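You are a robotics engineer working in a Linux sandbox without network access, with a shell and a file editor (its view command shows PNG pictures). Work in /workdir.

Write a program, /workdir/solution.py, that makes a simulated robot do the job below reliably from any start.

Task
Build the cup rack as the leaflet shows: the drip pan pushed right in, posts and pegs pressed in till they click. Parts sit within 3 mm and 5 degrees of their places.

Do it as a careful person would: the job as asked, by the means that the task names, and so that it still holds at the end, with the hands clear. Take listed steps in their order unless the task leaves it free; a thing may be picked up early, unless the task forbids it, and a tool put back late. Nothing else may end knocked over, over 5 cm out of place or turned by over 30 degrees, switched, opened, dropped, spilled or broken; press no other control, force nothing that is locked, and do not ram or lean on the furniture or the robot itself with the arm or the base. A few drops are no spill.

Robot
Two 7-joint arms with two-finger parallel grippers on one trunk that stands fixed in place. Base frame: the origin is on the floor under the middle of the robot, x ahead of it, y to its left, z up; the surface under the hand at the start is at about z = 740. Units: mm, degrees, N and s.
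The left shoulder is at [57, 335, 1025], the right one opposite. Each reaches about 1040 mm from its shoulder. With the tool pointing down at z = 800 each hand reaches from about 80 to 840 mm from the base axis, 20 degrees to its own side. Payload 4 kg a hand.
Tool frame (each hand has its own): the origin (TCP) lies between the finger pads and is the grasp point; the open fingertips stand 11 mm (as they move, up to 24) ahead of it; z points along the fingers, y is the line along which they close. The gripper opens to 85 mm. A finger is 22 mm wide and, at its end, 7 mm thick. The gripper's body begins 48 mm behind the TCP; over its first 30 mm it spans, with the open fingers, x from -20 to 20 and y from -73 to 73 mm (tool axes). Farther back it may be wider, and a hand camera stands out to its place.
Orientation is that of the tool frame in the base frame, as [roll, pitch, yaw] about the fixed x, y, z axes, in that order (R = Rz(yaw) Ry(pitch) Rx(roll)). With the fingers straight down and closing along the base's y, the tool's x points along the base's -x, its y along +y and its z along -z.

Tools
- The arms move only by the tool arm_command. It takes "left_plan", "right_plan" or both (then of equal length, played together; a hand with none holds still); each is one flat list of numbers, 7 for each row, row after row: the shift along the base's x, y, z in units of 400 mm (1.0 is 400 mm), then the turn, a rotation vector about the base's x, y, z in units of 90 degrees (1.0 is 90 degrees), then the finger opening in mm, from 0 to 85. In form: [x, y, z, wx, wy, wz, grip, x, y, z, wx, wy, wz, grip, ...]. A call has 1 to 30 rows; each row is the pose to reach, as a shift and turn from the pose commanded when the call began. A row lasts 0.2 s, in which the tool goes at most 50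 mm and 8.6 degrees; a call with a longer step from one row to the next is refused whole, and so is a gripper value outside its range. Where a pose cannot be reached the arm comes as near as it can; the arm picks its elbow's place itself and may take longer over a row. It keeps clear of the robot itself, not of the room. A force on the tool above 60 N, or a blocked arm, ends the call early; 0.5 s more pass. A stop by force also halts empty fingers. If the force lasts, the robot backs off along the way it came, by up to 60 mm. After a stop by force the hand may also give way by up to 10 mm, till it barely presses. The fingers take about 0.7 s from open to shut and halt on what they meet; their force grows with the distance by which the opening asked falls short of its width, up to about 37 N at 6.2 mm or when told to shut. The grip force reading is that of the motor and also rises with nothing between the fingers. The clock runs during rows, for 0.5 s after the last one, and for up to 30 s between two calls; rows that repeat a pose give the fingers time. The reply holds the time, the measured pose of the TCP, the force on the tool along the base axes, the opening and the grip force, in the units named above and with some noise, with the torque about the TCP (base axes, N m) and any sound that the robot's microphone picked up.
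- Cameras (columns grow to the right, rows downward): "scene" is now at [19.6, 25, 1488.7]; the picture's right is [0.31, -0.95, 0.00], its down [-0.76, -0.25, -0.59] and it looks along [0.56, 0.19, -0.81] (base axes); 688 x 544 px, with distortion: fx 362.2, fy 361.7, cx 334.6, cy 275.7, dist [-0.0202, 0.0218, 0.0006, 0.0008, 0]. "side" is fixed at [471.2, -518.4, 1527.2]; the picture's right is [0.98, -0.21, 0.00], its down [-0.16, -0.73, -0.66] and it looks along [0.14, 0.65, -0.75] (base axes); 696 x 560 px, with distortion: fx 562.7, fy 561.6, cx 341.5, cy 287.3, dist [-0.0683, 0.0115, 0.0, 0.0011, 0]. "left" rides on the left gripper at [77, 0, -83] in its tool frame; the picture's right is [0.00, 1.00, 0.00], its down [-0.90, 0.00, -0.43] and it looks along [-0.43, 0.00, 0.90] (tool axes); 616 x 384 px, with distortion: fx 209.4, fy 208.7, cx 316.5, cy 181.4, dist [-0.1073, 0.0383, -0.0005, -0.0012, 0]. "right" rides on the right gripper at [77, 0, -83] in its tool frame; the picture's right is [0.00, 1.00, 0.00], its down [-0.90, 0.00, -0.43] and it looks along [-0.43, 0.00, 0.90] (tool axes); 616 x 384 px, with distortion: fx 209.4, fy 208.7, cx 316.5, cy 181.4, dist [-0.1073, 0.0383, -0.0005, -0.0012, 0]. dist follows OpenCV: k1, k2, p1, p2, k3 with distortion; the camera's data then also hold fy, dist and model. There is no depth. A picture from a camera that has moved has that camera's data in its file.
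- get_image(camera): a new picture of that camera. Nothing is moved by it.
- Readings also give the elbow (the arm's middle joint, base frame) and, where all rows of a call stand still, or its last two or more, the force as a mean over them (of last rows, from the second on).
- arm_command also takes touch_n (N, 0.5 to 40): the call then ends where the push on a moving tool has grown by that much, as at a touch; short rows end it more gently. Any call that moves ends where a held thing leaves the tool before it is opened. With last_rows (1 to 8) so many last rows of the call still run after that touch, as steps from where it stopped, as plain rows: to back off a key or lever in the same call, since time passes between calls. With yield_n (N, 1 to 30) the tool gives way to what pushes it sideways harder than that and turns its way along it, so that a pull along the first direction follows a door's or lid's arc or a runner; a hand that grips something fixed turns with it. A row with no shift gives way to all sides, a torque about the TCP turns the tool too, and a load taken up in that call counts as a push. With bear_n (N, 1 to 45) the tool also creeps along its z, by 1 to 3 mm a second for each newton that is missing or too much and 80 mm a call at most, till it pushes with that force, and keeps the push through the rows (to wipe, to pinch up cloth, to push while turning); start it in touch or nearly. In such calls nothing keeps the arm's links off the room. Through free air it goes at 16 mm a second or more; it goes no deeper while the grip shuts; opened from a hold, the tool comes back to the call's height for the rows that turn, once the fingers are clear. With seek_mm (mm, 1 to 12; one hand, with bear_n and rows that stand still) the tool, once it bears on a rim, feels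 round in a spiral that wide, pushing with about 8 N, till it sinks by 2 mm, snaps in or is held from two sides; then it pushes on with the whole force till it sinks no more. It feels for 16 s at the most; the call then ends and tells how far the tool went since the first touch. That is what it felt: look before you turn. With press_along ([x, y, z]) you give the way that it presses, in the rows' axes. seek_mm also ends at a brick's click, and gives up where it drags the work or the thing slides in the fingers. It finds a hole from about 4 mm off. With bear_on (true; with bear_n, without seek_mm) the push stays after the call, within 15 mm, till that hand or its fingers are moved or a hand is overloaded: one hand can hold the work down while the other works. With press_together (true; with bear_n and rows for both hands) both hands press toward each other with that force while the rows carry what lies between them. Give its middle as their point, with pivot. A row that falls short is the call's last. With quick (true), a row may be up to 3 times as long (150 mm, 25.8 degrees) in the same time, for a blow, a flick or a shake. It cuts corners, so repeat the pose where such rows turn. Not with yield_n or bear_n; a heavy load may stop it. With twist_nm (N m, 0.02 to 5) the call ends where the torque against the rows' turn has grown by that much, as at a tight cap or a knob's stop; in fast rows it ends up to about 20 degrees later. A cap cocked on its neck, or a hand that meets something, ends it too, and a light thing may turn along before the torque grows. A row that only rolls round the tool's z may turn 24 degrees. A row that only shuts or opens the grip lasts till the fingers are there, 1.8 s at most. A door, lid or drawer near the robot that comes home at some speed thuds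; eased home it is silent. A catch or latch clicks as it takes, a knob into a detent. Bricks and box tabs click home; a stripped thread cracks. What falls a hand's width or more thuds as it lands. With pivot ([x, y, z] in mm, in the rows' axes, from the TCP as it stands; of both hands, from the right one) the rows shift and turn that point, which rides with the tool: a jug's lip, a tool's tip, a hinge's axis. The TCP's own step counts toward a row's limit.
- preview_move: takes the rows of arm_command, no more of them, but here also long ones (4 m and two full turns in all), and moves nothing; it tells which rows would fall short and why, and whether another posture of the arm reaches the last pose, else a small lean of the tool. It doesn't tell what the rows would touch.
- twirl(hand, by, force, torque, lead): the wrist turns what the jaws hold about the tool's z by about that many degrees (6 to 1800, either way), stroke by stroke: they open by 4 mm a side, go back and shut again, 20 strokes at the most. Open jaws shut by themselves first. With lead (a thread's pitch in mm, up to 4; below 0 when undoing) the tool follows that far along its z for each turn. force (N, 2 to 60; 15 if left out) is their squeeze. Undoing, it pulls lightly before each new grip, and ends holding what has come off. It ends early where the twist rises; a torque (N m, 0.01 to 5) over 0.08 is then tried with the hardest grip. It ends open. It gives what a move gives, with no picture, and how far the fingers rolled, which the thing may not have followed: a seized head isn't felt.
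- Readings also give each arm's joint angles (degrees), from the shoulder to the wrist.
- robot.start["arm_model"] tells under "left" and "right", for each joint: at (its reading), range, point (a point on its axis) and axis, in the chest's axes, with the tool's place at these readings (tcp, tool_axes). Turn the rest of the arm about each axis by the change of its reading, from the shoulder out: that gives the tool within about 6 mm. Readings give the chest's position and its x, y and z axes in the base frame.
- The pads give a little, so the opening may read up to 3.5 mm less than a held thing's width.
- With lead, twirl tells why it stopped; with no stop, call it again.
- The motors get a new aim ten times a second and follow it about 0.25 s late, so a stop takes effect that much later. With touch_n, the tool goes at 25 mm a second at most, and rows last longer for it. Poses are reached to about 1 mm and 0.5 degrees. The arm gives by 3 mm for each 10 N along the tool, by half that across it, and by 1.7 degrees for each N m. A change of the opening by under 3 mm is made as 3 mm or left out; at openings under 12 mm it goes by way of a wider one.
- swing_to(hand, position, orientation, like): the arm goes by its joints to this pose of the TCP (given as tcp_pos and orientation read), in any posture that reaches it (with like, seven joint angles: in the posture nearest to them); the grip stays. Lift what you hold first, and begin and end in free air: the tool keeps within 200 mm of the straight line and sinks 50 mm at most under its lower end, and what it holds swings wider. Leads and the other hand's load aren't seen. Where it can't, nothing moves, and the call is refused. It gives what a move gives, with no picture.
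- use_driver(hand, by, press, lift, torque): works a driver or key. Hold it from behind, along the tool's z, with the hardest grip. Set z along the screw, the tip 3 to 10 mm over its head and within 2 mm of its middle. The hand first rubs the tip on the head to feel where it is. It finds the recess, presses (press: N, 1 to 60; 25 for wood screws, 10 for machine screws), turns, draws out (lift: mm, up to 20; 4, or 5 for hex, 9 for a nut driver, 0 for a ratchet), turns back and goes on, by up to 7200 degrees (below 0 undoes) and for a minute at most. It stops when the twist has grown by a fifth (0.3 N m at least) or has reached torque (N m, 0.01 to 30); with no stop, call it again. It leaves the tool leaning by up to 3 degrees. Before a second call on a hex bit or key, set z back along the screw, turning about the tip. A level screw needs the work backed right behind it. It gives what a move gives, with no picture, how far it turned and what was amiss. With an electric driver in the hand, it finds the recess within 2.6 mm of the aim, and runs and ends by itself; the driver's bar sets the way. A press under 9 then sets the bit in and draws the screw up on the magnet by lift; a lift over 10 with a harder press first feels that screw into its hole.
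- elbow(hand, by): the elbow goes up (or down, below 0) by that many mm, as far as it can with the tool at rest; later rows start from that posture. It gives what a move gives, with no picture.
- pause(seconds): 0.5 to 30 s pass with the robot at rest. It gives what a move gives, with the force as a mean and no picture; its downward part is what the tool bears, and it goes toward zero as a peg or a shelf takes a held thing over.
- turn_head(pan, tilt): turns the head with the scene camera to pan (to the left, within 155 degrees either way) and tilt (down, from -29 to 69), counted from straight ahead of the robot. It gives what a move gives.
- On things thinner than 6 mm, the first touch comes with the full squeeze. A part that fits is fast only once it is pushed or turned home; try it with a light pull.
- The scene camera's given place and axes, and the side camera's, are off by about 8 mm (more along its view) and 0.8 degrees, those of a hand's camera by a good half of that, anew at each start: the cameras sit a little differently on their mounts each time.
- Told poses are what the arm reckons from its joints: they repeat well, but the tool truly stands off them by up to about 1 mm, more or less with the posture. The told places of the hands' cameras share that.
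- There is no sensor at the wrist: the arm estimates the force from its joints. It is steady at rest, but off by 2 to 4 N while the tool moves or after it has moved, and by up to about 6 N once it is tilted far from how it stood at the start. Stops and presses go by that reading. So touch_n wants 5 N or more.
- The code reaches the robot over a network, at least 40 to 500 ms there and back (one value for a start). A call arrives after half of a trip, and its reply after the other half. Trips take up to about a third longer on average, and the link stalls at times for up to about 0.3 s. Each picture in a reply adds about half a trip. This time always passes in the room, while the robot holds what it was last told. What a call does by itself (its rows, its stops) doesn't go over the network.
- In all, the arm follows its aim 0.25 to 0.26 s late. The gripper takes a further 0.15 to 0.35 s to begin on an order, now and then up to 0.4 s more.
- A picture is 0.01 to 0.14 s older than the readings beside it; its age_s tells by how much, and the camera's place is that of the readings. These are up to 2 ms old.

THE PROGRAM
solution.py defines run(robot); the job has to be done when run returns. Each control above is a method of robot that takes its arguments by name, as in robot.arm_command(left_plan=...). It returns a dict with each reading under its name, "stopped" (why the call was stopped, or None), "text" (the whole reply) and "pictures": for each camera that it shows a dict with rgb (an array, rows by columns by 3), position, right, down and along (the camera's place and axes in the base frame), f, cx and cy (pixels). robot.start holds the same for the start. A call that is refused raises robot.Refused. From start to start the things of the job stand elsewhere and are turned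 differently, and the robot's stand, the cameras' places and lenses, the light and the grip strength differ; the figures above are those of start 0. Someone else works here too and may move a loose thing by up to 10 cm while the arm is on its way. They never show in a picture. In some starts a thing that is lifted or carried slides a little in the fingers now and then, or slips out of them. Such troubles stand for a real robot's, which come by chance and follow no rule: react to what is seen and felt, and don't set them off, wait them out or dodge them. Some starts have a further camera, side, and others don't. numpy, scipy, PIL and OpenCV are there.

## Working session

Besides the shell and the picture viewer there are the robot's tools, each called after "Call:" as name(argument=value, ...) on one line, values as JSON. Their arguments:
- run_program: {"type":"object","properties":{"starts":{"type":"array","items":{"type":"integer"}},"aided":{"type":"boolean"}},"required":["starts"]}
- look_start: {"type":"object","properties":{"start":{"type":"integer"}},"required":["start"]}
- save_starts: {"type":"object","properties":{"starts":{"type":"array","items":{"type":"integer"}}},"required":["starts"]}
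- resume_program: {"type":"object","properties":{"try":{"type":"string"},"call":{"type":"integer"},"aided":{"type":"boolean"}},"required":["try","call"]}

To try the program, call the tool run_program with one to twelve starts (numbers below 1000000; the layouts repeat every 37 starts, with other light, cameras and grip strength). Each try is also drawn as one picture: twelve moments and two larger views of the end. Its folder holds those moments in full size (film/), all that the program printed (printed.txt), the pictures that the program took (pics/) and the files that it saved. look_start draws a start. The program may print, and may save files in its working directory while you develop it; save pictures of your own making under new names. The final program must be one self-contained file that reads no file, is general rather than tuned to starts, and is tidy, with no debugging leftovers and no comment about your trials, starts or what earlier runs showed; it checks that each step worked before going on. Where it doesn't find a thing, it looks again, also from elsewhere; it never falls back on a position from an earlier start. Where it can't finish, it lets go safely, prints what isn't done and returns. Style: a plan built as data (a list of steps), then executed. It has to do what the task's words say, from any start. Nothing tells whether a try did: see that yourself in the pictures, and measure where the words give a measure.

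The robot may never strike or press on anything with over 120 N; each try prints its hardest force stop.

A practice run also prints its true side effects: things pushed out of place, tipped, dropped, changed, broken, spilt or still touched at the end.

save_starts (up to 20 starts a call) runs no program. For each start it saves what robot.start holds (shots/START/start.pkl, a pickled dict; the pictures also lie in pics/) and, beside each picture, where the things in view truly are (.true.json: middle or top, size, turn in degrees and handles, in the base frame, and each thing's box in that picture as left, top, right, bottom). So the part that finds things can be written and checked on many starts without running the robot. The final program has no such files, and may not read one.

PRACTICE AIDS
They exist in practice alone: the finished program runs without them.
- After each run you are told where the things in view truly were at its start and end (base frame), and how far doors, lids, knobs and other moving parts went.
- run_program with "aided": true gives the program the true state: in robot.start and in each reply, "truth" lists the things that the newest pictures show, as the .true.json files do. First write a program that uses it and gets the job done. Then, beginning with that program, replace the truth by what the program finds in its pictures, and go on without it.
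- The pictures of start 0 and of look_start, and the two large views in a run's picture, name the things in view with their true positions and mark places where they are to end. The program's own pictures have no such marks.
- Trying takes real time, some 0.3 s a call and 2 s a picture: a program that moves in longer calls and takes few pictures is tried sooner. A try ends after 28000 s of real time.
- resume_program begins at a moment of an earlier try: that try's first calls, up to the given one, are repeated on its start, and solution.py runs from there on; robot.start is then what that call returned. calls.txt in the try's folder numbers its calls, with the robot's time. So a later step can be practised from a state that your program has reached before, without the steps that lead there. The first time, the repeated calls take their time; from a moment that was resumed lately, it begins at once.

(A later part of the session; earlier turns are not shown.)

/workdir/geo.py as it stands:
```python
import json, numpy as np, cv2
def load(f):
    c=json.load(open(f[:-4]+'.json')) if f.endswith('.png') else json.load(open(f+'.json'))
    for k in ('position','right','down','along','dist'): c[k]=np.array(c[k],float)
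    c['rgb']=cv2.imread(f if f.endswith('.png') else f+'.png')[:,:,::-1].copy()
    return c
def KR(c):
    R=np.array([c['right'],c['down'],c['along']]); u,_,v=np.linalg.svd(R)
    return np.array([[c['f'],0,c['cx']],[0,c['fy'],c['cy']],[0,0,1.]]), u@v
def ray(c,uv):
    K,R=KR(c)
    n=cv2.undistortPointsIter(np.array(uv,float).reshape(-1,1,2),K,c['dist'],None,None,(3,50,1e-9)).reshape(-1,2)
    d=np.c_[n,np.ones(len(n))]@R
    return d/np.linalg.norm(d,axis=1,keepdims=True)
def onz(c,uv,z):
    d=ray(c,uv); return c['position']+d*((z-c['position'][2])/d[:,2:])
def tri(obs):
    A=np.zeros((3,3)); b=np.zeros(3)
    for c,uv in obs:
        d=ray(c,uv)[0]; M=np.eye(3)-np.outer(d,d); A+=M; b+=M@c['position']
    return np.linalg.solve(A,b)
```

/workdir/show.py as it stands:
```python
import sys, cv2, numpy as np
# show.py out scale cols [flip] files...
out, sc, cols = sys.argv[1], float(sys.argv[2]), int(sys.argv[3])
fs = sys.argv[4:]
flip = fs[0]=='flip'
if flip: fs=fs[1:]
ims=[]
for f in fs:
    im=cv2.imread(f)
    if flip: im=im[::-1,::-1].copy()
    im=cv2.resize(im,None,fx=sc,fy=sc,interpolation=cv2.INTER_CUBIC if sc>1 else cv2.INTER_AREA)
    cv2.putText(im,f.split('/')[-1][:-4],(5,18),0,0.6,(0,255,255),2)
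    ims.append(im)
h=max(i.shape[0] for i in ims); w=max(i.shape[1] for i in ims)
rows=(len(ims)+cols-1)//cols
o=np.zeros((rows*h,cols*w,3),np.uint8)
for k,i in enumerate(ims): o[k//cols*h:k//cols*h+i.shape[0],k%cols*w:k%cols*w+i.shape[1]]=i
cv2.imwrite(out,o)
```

```bash
cd /workdir; grep -E "^look|^swing|STOP|refused" runs/006_start0/printed.txt | cut -c1-170 | head -36; ls runs/006_start0/pics/*.png | xargs -n1 basename | tr '\n' ' '
```

```text
swing [  5.  48. -38.  50.  27.  89. 146.] [  5.6  47.5 -37.9  50.3  27.2  89.1 146.2] 5.9 [-0.5  0.  -0.1] None
look right [602, -128, 830] 0 0 [ 626. -128.  939.] [  4.3  49.7 -37.2  58.   28.1  80.2 144.3]
swing [  1.  43. -38.  59.  25.  85.  56.] [  2.4  42.3 -35.2  59.6  23.   84.3  57.7] 13.4 [ 0.  -0.1  0.3] None
look right [602, -128, 830] -90 0 [ 602. -152.  939.] [  1.2  45.  -35.6  66.8  25.2  75.6  55.3]
swing [  3.  41. -39.  63.  25.  83. -37.] [  3.7  40.6 -36.9  63.4  23.1  82.7 -36.4] 21.0 [-0.  -0.1  0.5] None
look right [602, -128, 830] -180 0 [ 578. -128.  939.] [  2.8  43.4 -36.7  70.6  25.2  73.8 -38.6]
swing [   7.   46.  -39.   54.   27.   87. -128.] [   8.1   44.9  -35.1   54.5   23.9   86.7 -126.2] 28.4 [ 0.1 -0.2  0.3] None
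look right [602, -128, 830] -270 0 [ 602. -104.  939.] [   7.5   46.8  -33.4   62.2   24.2   77.4 -127.5]
swing [ -0.  22. -43. 106.  58.  42. 103.] [  0.   21.8 -42.6 106.4  58.3  41.8 102.7] 42.7 [ 0.2 -0.4  0.3] None
look right [602, -128, 830] 0 35 [ 559. -128.  933.] [  6.2  27.2 -35.  112.6  72.8  35.4  86.7]
swing [  78.   24.   65.  119.  -34.    9. -172.] [  79.7   25.5   67.3  118.3  -39.8   10.2 -167.2] 59.2 [0.2 0.6 0. ] None
look right [602, -158, 830] 0 45 [ 576. -158.  904.] [  48.1   28.4   24.   124.7  -44.7  -14.9 -163.4]
swing [  1.  33. -41.  78.  21.  77. 138.] [  1.6  32.7 -40.2  78.4  21.   76.4 137.8] 77.5 [-0.3 -0.1  0.2] None
look right [470, -120, 748] 0 0 [ 507. -120.  809.] [  5.   46.  -33.2  94.1  31.1  49.6 129.1]
swing [-12.  23. -35.  91.  14.  71.  79.] [-11.7  23.1 -34.2  90.6  13.7  70.5  78.9] 84.4 [-0.1 -0.4 -0.1] None
look right [473, -195, 748] -76 0 [ 484. -239.  780.] [ -3.9  41.6 -23.8 107.7  27.1  36.3  67.2]
swing [ 21.  46. -43.  56.  30.  88. 125.] [ 21.2  46.2 -43.   55.5  29.5  87.6 124.5] 91.4 [-0.  -0.2 -0.4] None
look right [488, 34, 800] 0 0 [516.  34. 848.] [ 19.9  53.7 -39.5  70.7  33.8  67.1 119.2]
swing [ 17.  41. -44.  66.  27.  83.  33.] [ 17.6  39.9 -41.6  66.7  25.5  81.9  34.5] 99.6 [-0.1 -0.1  0.2] None
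look right [488, 34, 800] -90 0 [488.   6. 848.] [ 17.9  48.9 -37.9  80.6  31.8  61.5  28.6]
swing [ 23.  33. -51.  95.  66.  65.  82.] [ 22.7  32.8 -51.4  95.2  66.1  65.4  82. ] 105.7 [ 0.  -0.2  0. ] None
look right [488, 34, 790] 0 35 [483.  34. 861.] [ 28.3  44.7 -42.9 105.3  83.8  57.1  60.1]
swing [  3.  55. -35.  32.  28.  97. -20.] [  2.7  54.8 -32.9  32.7  26.3  96.4 -19.7] 117.8 [0.2 0.  0. ] None
look right [755, -207, 800] -180 0 [ 693. -207.  876.] [ -1.3  58.5 -34.5  50.4  29.4  77.8 -25. ]
swing [ -13.   49.  -32.   54.    3.   60. -136.] [ -14.1   49.1  -34.2   53.8    4.9   60.1 -136.3] 128.8 [ 0.  -0.6  0.5] None
look right [775, -207, 790] 50 30 [ 767. -217.  875.] [ -15.6   55.9  -33.8   65.2    6.8   43.3 -133.7]
swing [  -7.   50.  -34.   53.   -2.   70. -114.] [  -7.4   49.7  -36.6   53.6    0.3   69.  -115.1] 133.6 [-0.5  0.6  0.2] None
look right [700, -65, 750] 80 30 [ 693. -106.  863.] [  -8.4   57.2  -34.1   65.3   -0.2   51.8 -109.1]
swing [-14.  49. -32.  45.  24.  91.  -8.] [-14.2  49.4 -33.3  44.6  24.5  91.1  -8.4] 148.7 [0.  0.2 0.1] None
look left [718, 361, 760] 180 0 [676. 361. 802.] [-15.6  58.3 -28.5  64.1  26.8  63.7 -13. ]
swing [ -5.  58. -32.  25.  27. 100. -98.] [ -4.5  57.8 -28.8  24.5  24.4 100.2 -97.4] 157.2 [ 0.3 -0.1  0.3] None
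look left [718, 361, 760] 270 0 [718. 319. 802.] [  -9.1   63.8  -28.4   50.6   26.9   70.7 -104. ]
swing [-16.  39. -32.  71.  37.  56. 137.] [-15.9  39.1 -33.   70.5  38.1  56.9 136.8] 173.1 [ 0.1 -0.4  0.1] None
look left [718, 361, 760] 20 25 [725. 364. 831.] [-11.6  48.8 -22.8  83.7  48.9  34.9 122. ]
swing [  -2.   47.  -37.   66.   -5.   46. -127.] [  -0.2   46.1  -34.4   66.3   -7.8   46.3 -125. ] 190.2 [0.  0.5 0.3] None
look left [700, -65, 755] -70 40 [682. -16. 854.] [  -2.    57.4  -36.    76.1   -6.6   28.1 -117.8]
000_left.png 000_right.png 000_scene.png 000_side.png 006_right.png 011_right.png 016_right.png 021_right.png 026_right.png 031_right.png 036_right.png 041_right.png 046_right.png 051_right.png 056_right.png 066_right.png 073_right.png 077_right.png 084_left.png 089_left.png 094_left.png 099_left.png 
```

```bash
cd /workdir; P=runs/006_start0/pics; python3 show.py v/a.png 1.6 2 flip $P/{006,021,031,041,046,056}_right.png;  python3 show.py v/b.png 1.6 2 flip $P/{066,073,077}_right.png $P/{084,094,099}_left.png
```

```text
(no output)
```

View /workdir/v/a.png

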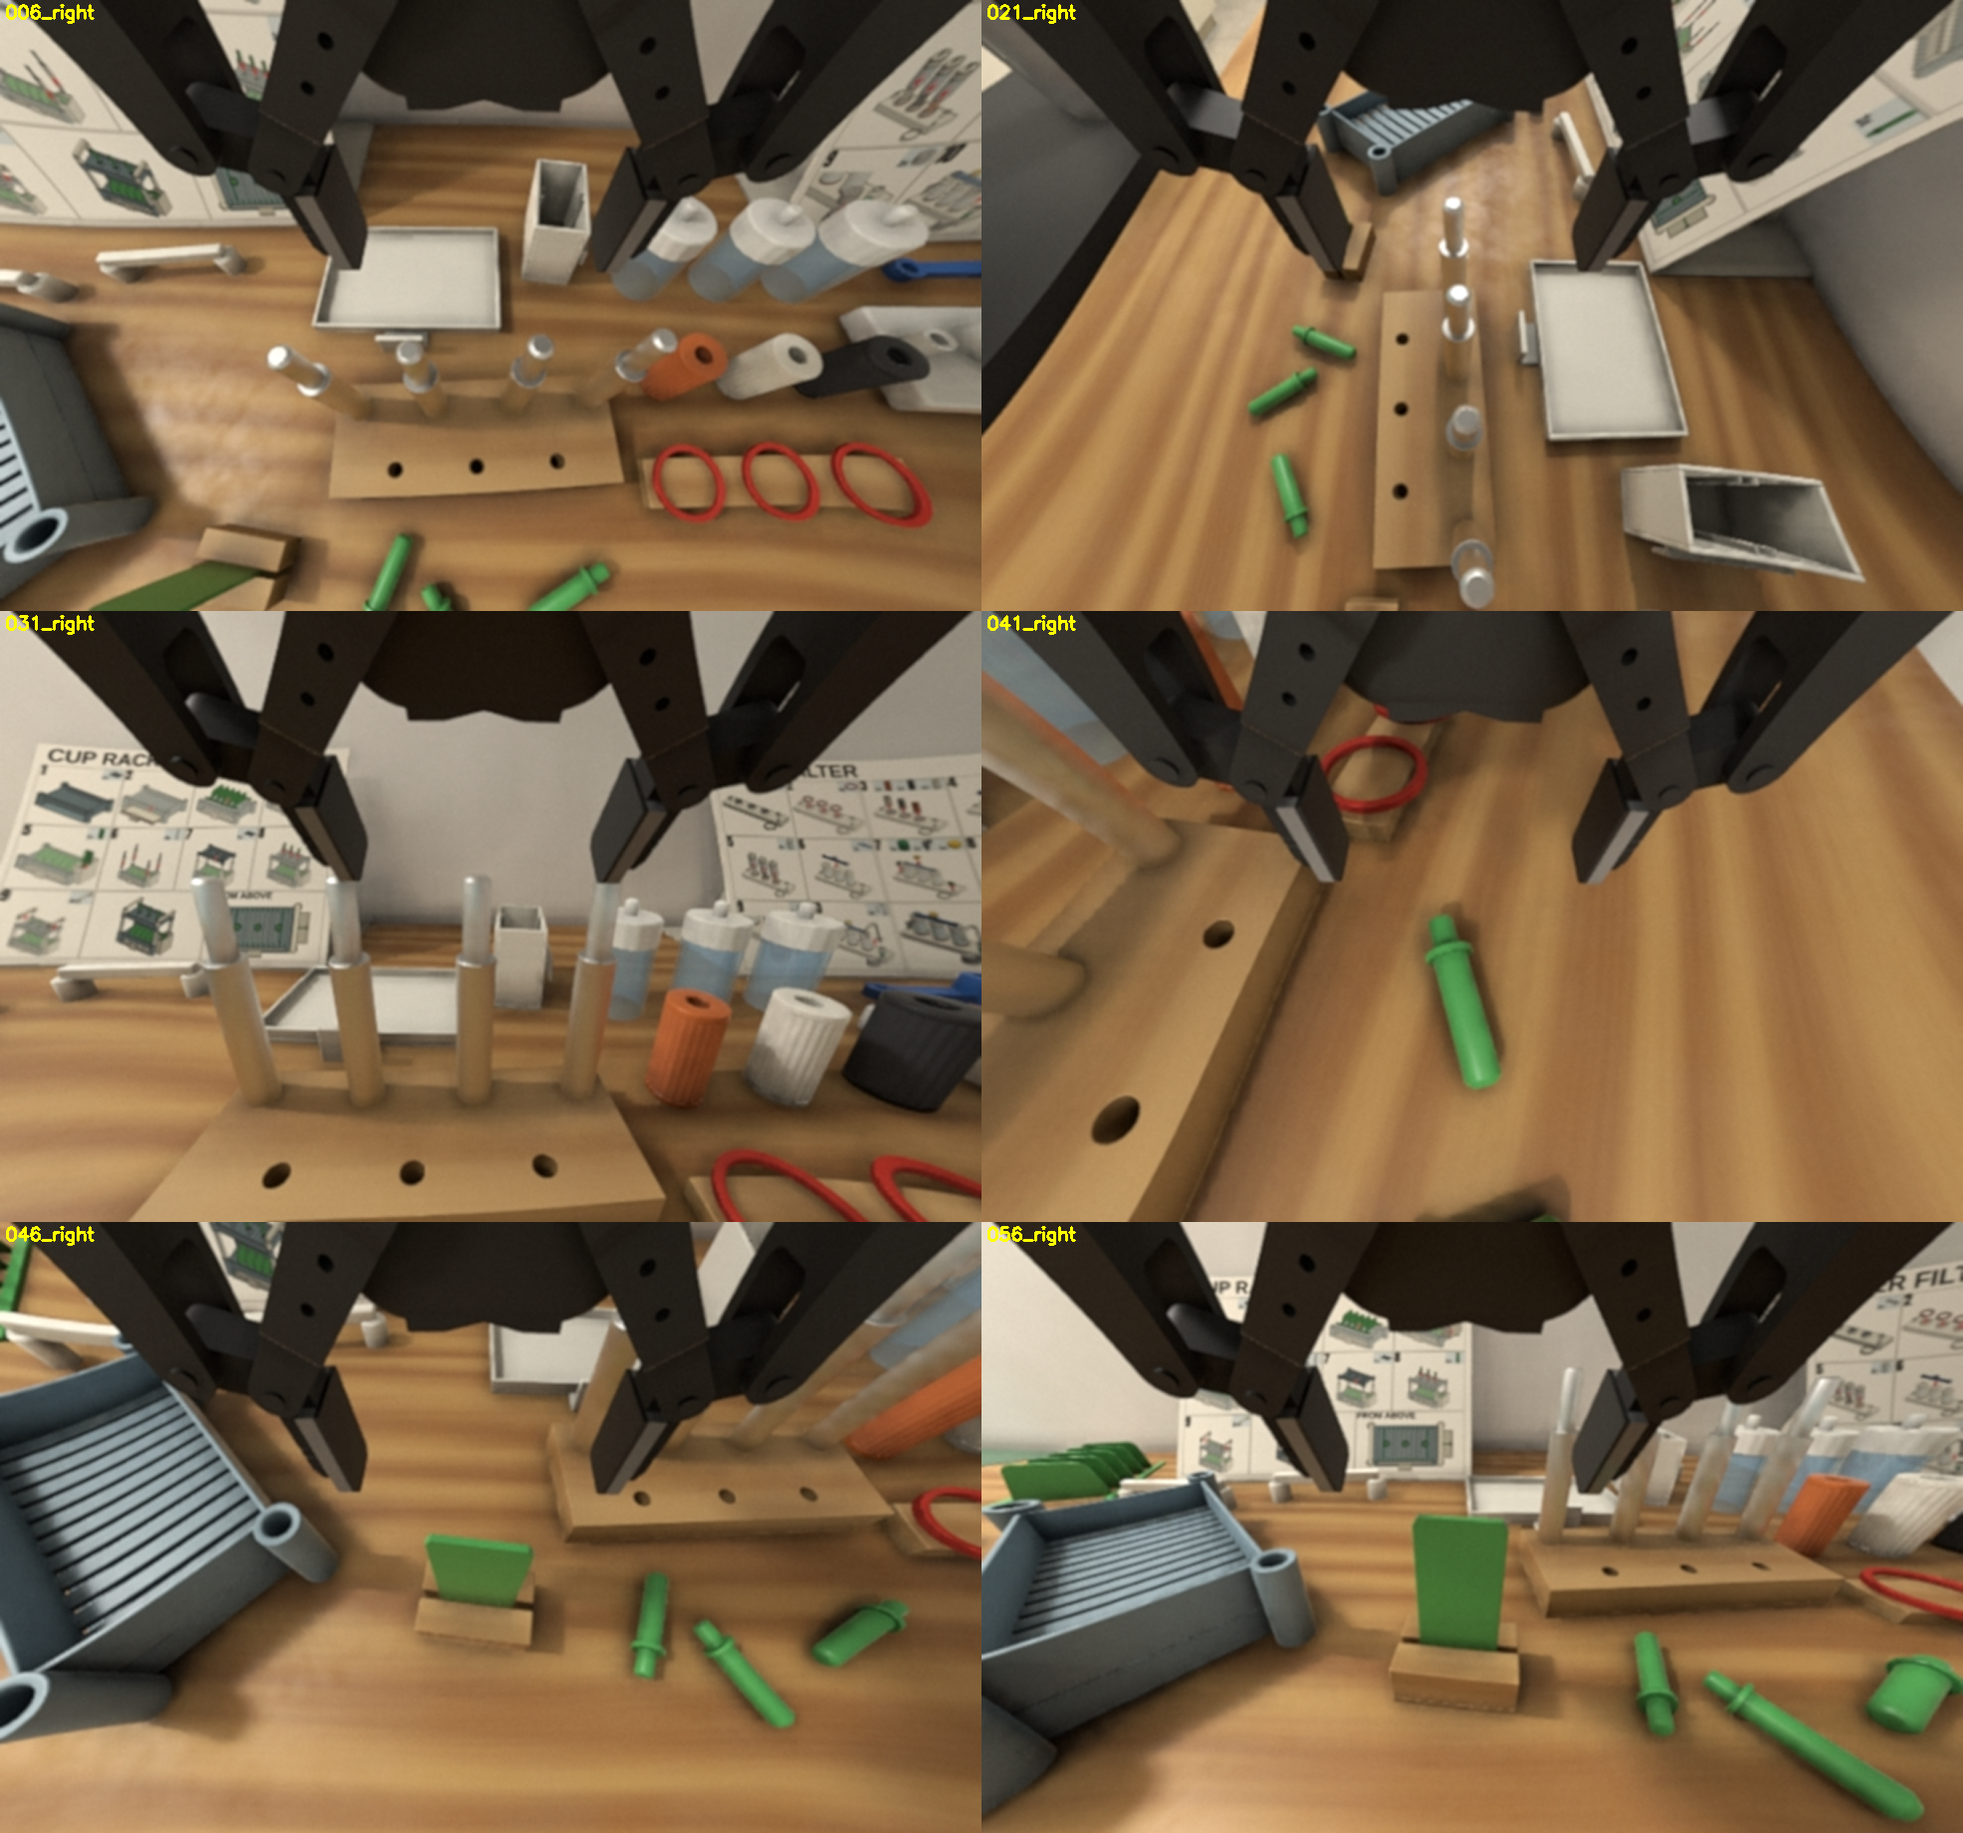

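View /workdir/v/b.png

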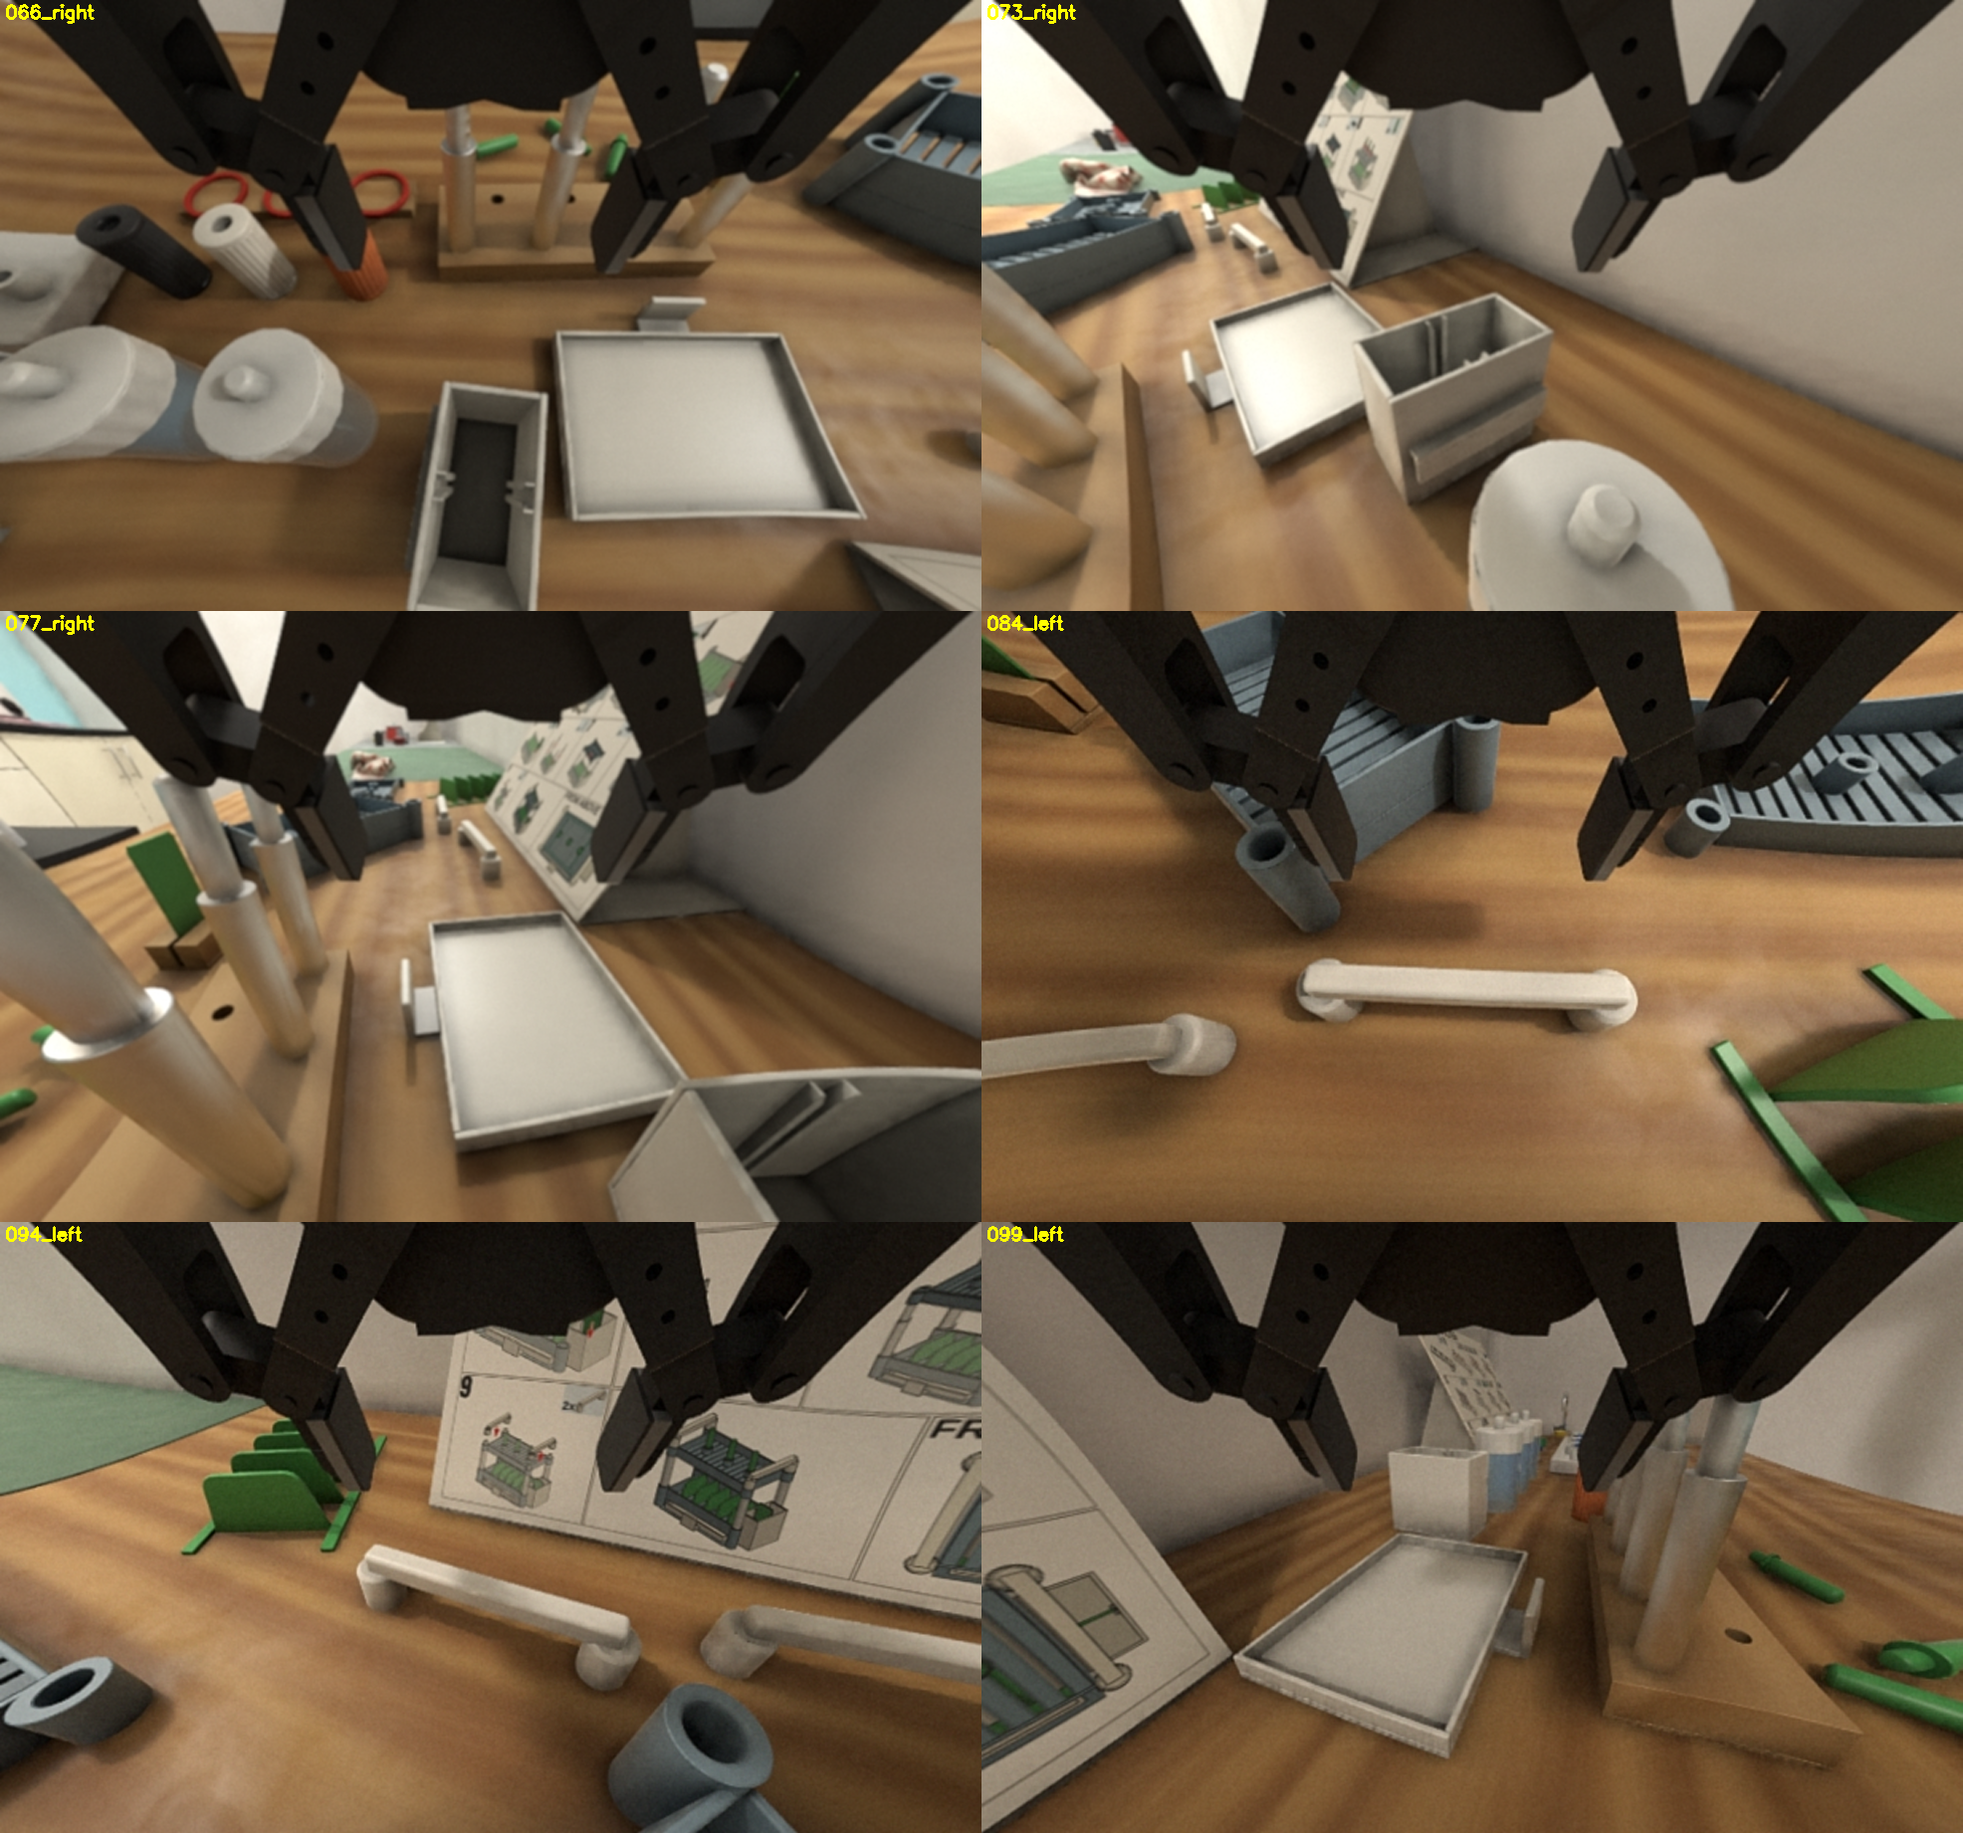

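```bash
mkdir -p /workdir/src; cd /workdir/src; cat > a_geom.py <<'E'
import itertools

import cv2
import numpy as np
from scipy.spatial import ConvexHull
from scipy.spatial.transform import Rotation

# ----------------------------------------------------------------------------
# Poses (4 x 4 matrices; mm and degrees)
# ----------------------------------------------------------------------------


def pose(shift=(0, 0, 0), turn=(0, 0, 0)):
    """The pose with this origin and this rotation vector."""
    T = np.eye(4)
    T[:3, :3] = cv2.Rodrigues(np.radians(np.asarray(turn, float)))[0]
    T[:3, 3] = shift
    return T


def at(x=0, y=0, z=0, yaw=0):
    return pose((x, y, z), (0, 0, yaw))


def inv(T):
    U = np.eye(4)
    U[:3, :3] = T[:3, :3].T
    U[:3, 3] = -T[:3, :3].T @ T[:3, 3]
    return U


def apply(T, points):
    return np.asarray(points, float) @ T[:3, :3].T + T[:3, 3]


def turn_of(T):
    return Rotation.from_matrix(T[:3, :3]).as_rotvec(degrees=True)


def yaw_of(T):
    return np.degrees(np.arctan2(T[1, 0], T[0, 0]))


def wrap(angle):
    return (angle + 180) % 360 - 180


def norm(v):
    return float(np.linalg.norm(v))


def unit(v):
    v = np.asarray(v, float)
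    return v / np.maximum(np.linalg.norm(v, axis=-1, keepdims=True), 1e-9)


def shifted(T, shift):
    """The same pose, moved along the base axes."""
    return pose(shift) @ T


def turned(T, turn, about=None):
    """The same pose, turned about base axes through a point (its origin by default)."""
    about = T[:3, 3] if about is None else np.asarray(about, float)
    return pose(about, turn) @ pose(-about) @ T


def gap(A, B):
    """Distance and angle between two poses."""
    return norm(A[:3, 3] - B[:3, 3]), norm(turn_of(inv(A) @ B))


# ----------------------------------------------------------------------------
# Solid models: unions of convex pieces, with the edges that a camera can see
# ----------------------------------------------------------------------------


class Piece:
    """A convex solid. `lines` are its straight edges, `rings` its round ones."""

    def __init__(self, corners, lines=(), rings=(), side=None):
        self.corners = np.array(corners, float)
        self.lines, self.rings, self.side = list(lines), list(rings), side


def prism(outline, axis, low, high):
    """A convex outline, drawn out along an axis (0, 1, 2) from low to high."""
    ends = [np.insert(np.array(outline, float), axis, level, axis=1) for level in (low, high)]
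    lines = [(e[i - 1], e[i]) for e in ends for i in range(len(e))] + list(zip(*ends))
    return Piece(np.vstack(ends), lines)


def box(x, y, z):
    return prism([(x[0], y[0]), (x[1], y[0]), (x[1], y[1]), (x[0], y[1])], 2, *z)


def rod(radius, z, x=0, y=0, bore=None):
    """An upright cylinder, with the mouth of a bore in its top if given."""
    a = np.linspace(0, 2 * np.pi, 16, endpoint=False)
    corners = [(x + radius * np.cos(t), y + radius * np.sin(t), level) for level in z for t in a]
    rings = [(x, y, level, radius) for level in z]
    if bore:
        rings.append((x, y, z[1], bore))
    return Piece(corners, rings=rings, side=(x, y, z[0], z[1], radius))


class Model:
    def __init__(self, pieces, spacing=4.0):
        self.pieces = pieces
        self.corners = np.vstack([p.corners for p in pieces])
        planes = [np.unique(ConvexHull(p.corners).equations.round(6), axis=0) for p in pieces]
        self.planes = np.vstack(planes)
        self.first = np.cumsum([0] + [len(p) for p in planes[:-1]])
        self.spacing = spacing
        self.points, self.tangents = self._edges()
        self.sides = self._sides()

    def _along(self, length):
        n = max(1, round(length / self.spacing))
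        return (np.arange(n) + 0.5) / n

    def _edges(self):
        points, tangents = [np.zeros((0, 3))], [np.zeros((0, 3))]
        for piece in self.pieces:
            for a, b in piece.lines:
                if norm(b - a) > 3.5:
                    t = self._along(norm(b - a))
                    points.append(a + t[:, None] * (b - a))
                    tangents.append(np.tile(unit(b - a), (len(t), 1)))
        points, tangents = np.vstack(points), np.vstack(tangents)
        # A seam between flush pieces has solid on exactly half of its sides, or on all.
        u = unit(np.cross(tangents, [0.31, 0.52, 0.79]))
        v = np.cross(tangents, u)
        around = np.linspace(0, 2 * np.pi, 16, endpoint=False)
        solid = np.mean([self.depth(points + 0.3 * (np.cos(a) * u + np.sin(a) * v)) > 0
                         for a in around], axis=0)
        real = (solid < 0.47) | ((solid > 0.6) & (solid < 0.9))
        points, tangents = [points[real]], [tangents[real]]
        for piece in self.pieces:
            for x, y, z, r in piece.rings:
                a = 2 * np.pi * self._along(4 * np.pi * r)
                points.append(np.c_[x + r * np.cos(a), y + r * np.sin(a), z + 0 * a])
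                tangents.append(np.c_[-np.sin(a), np.cos(a), 0 * a])
        return np.vstack(points), np.vstack(tangents)

    def _sides(self):
        rows = [(x, y, z0 + t * (z1 - z0), r)
                for x, y, z0, z1, r in (p.side for p in self.pieces if p.side)
                for t in self._along(1.5 * abs(z1 - z0)) if abs(z1 - z0) > 3.5]
        return np.array(rows).reshape(-1, 4)

    def depth(self, points):
        """How far inside the solid each point is (below zero: at least that far outside)."""
        d = points @ self.planes[:, :3].T + self.planes[:, 3]
        return -np.maximum.reduceat(d, self.first, axis=1).min(axis=1)

    def hides(self, eye, points, margin=-0.25):
        """Which of the points the solid, grown by margin, hides from the eye."""
        normals = self.planes[:, :3].astype(np.float32)
        start = (normals @ eye + self.planes[:, 3] - margin).astype(np.float32)
        rate = (points - eye).astype(np.float32) @ normals.T
        rate[np.abs(rate) < 1e-6] = 1e-6
        t = -start / rate
        enter = np.maximum.reduceat(np.where(rate < 0, t, 0), self.first, axis=1)
        leave = np.minimum.reduceat(np.where(rate > 0, t, 1), self.first, axis=1)
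        return (np.maximum(enter, 0) < np.minimum(leave, 1)).any(axis=1)

    def outline(self, eye):
        """All edge points with their tangents, the flanks of the cylinders included."""
        centre, r = self.sides[:, :3], self.sides[:, 3:]
        to_eye = (eye - centre) * [1, 1, 0]
        cos = np.clip(r / np.maximum(np.linalg.norm(to_eye, axis=1, keepdims=True), 1e-6), 0, 1)
        u = unit(to_eye)
        v = np.cross([0, 0, 1], u) * np.sqrt(1 - cos ** 2)
        flanks = np.vstack([centre + r * (u * cos + v), centre + r * (u * cos - v)])
        return (np.vstack([self.points, flanks]),
                np.vstack([self.tangents, np.tile([0, 0, 1.0], (len(flanks), 1))]))
E
cat > ../dev.py <<'E'
"""development helpers"""
import json, glob, os, sys, pickle, numpy as np, cv2
def src(*names):
    g = {}
    for n in names: exec(compile(open(f'/workdir/src/{n}.py').read(), n, 'exec'), g)
    return g
def loadpic(f):
    f = f[:-4] if f.endswith('.png') else f
    c = json.load(open(f+'.json'))
    for k in ('position','right','down','along','dist'): c[k]=np.array(c[k],float)
    c['rgb']=cv2.imread(f+'.png')[:,:,::-1].copy()
    return c
def tile(ims, cols):
    h=max(i.shape[0] for i in ims); w=max(i.shape[1] for i in ims)
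    rows=(len(ims)+cols-1)//cols
    o=np.zeros((rows*h,cols*w,3),np.uint8)
    for k,i in enumerate(ims): o[k//cols*h:k//cols*h+i.shape[0],k%cols*w:k%cols*w+i.shape[1]]=i
    return o
def overlay(rgb, uvs, size=600, pad=12, label='', flip=True, cols=((0,0,255),(255,0,255),(0,255,255),(255,255,0)), box=None):
    allp=np.vstack([u for u in uvs if len(u)]) if box is None else np.array(box,float)
    H,W=rgb.shape[:2]
    lo=np.maximum(allp.min(0)-pad,0).astype(int); hi=np.minimum(allp.max(0)+pad,[W,H]).astype(int)
    sc=size/max(hi-lo)
    im=cv2.resize(np.ascontiguousarray(rgb[lo[1]:hi[1],lo[0]:hi[0],::-1]),None,fx=sc,fy=sc,interpolation=cv2.INTER_CUBIC)
    for u,c in zip(uvs,cols):
        for p in u:
            q=((p-lo+0.5)*sc-0.5)*16
            cv2.circle(im,(int(q[0]),int(q[1])),14,c,-1,cv2.LINE_AA,4)
    if flip: im=im[::-1,::-1].copy()
    cv2.putText(im,label,(4,16),0,0.5,(255,255,255),1,cv2.LINE_AA)
    return im
E
cd ..; python3 - <<'E'
from geo import *
import pickle
# table corners in some scene pictures
c=load('shots/0/pics/000_scene.png'); print(onz(c,[(97,337),(218,137),(688,541),(450,185)],740).round())
c=load('shots/1/pics/000_scene.png'); print(onz(c,[(138,333),(239,179),(688,490)],740).round())
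c=load('shots/2/pics/000_scene.png'); print(onz(c,[(755-688,342),(886-688,129),(1376-688,524)],740).round())
c=load('shots/3/pics/000_scene.png'); print(onz(c,[(1505-1376,383),(1603-1376,200),(688,465)],740).round())
c=load('shots/4/pics/000_scene.png'); print(onz(c,[(123,895-544),(213,754-544),(625,972-544)],740).round())
c=load('shots/5/pics/000_scene.png'); print(onz(c,[(735-688,903-544),(884-688,693-544),(688,1050-544)],740).round())
E
python3 show.py v/a.png 0.8 3 shots/{17,23,31,35,36,30}/pics/000_scene.png
```

```text
[[ 205.  661.  740.]
 [ 999.  792.  740.]
 [ 210. -525.  740.]
 [ 995.  -36.  740.]]
[[ 189.  671.  740.]
 [ 964.  735.  740.]
 [ 203. -695.  740.]]
[[ 181.  674.  740.]
 [ 966.  752.  740.]
 [ 169. -552.  740.]]
[[ 202.  585.  740.]
 [1006.  637.  740.]
 [ 225. -732.  740.]]
[[ 251.  671.  740.]
 [ 912.  692.  740.]
 [ 257. -663.  740.]]
[[ 203.  708.  740.]
 [1001.  724.  740.]
 [ 201. -574.  740.]]
```

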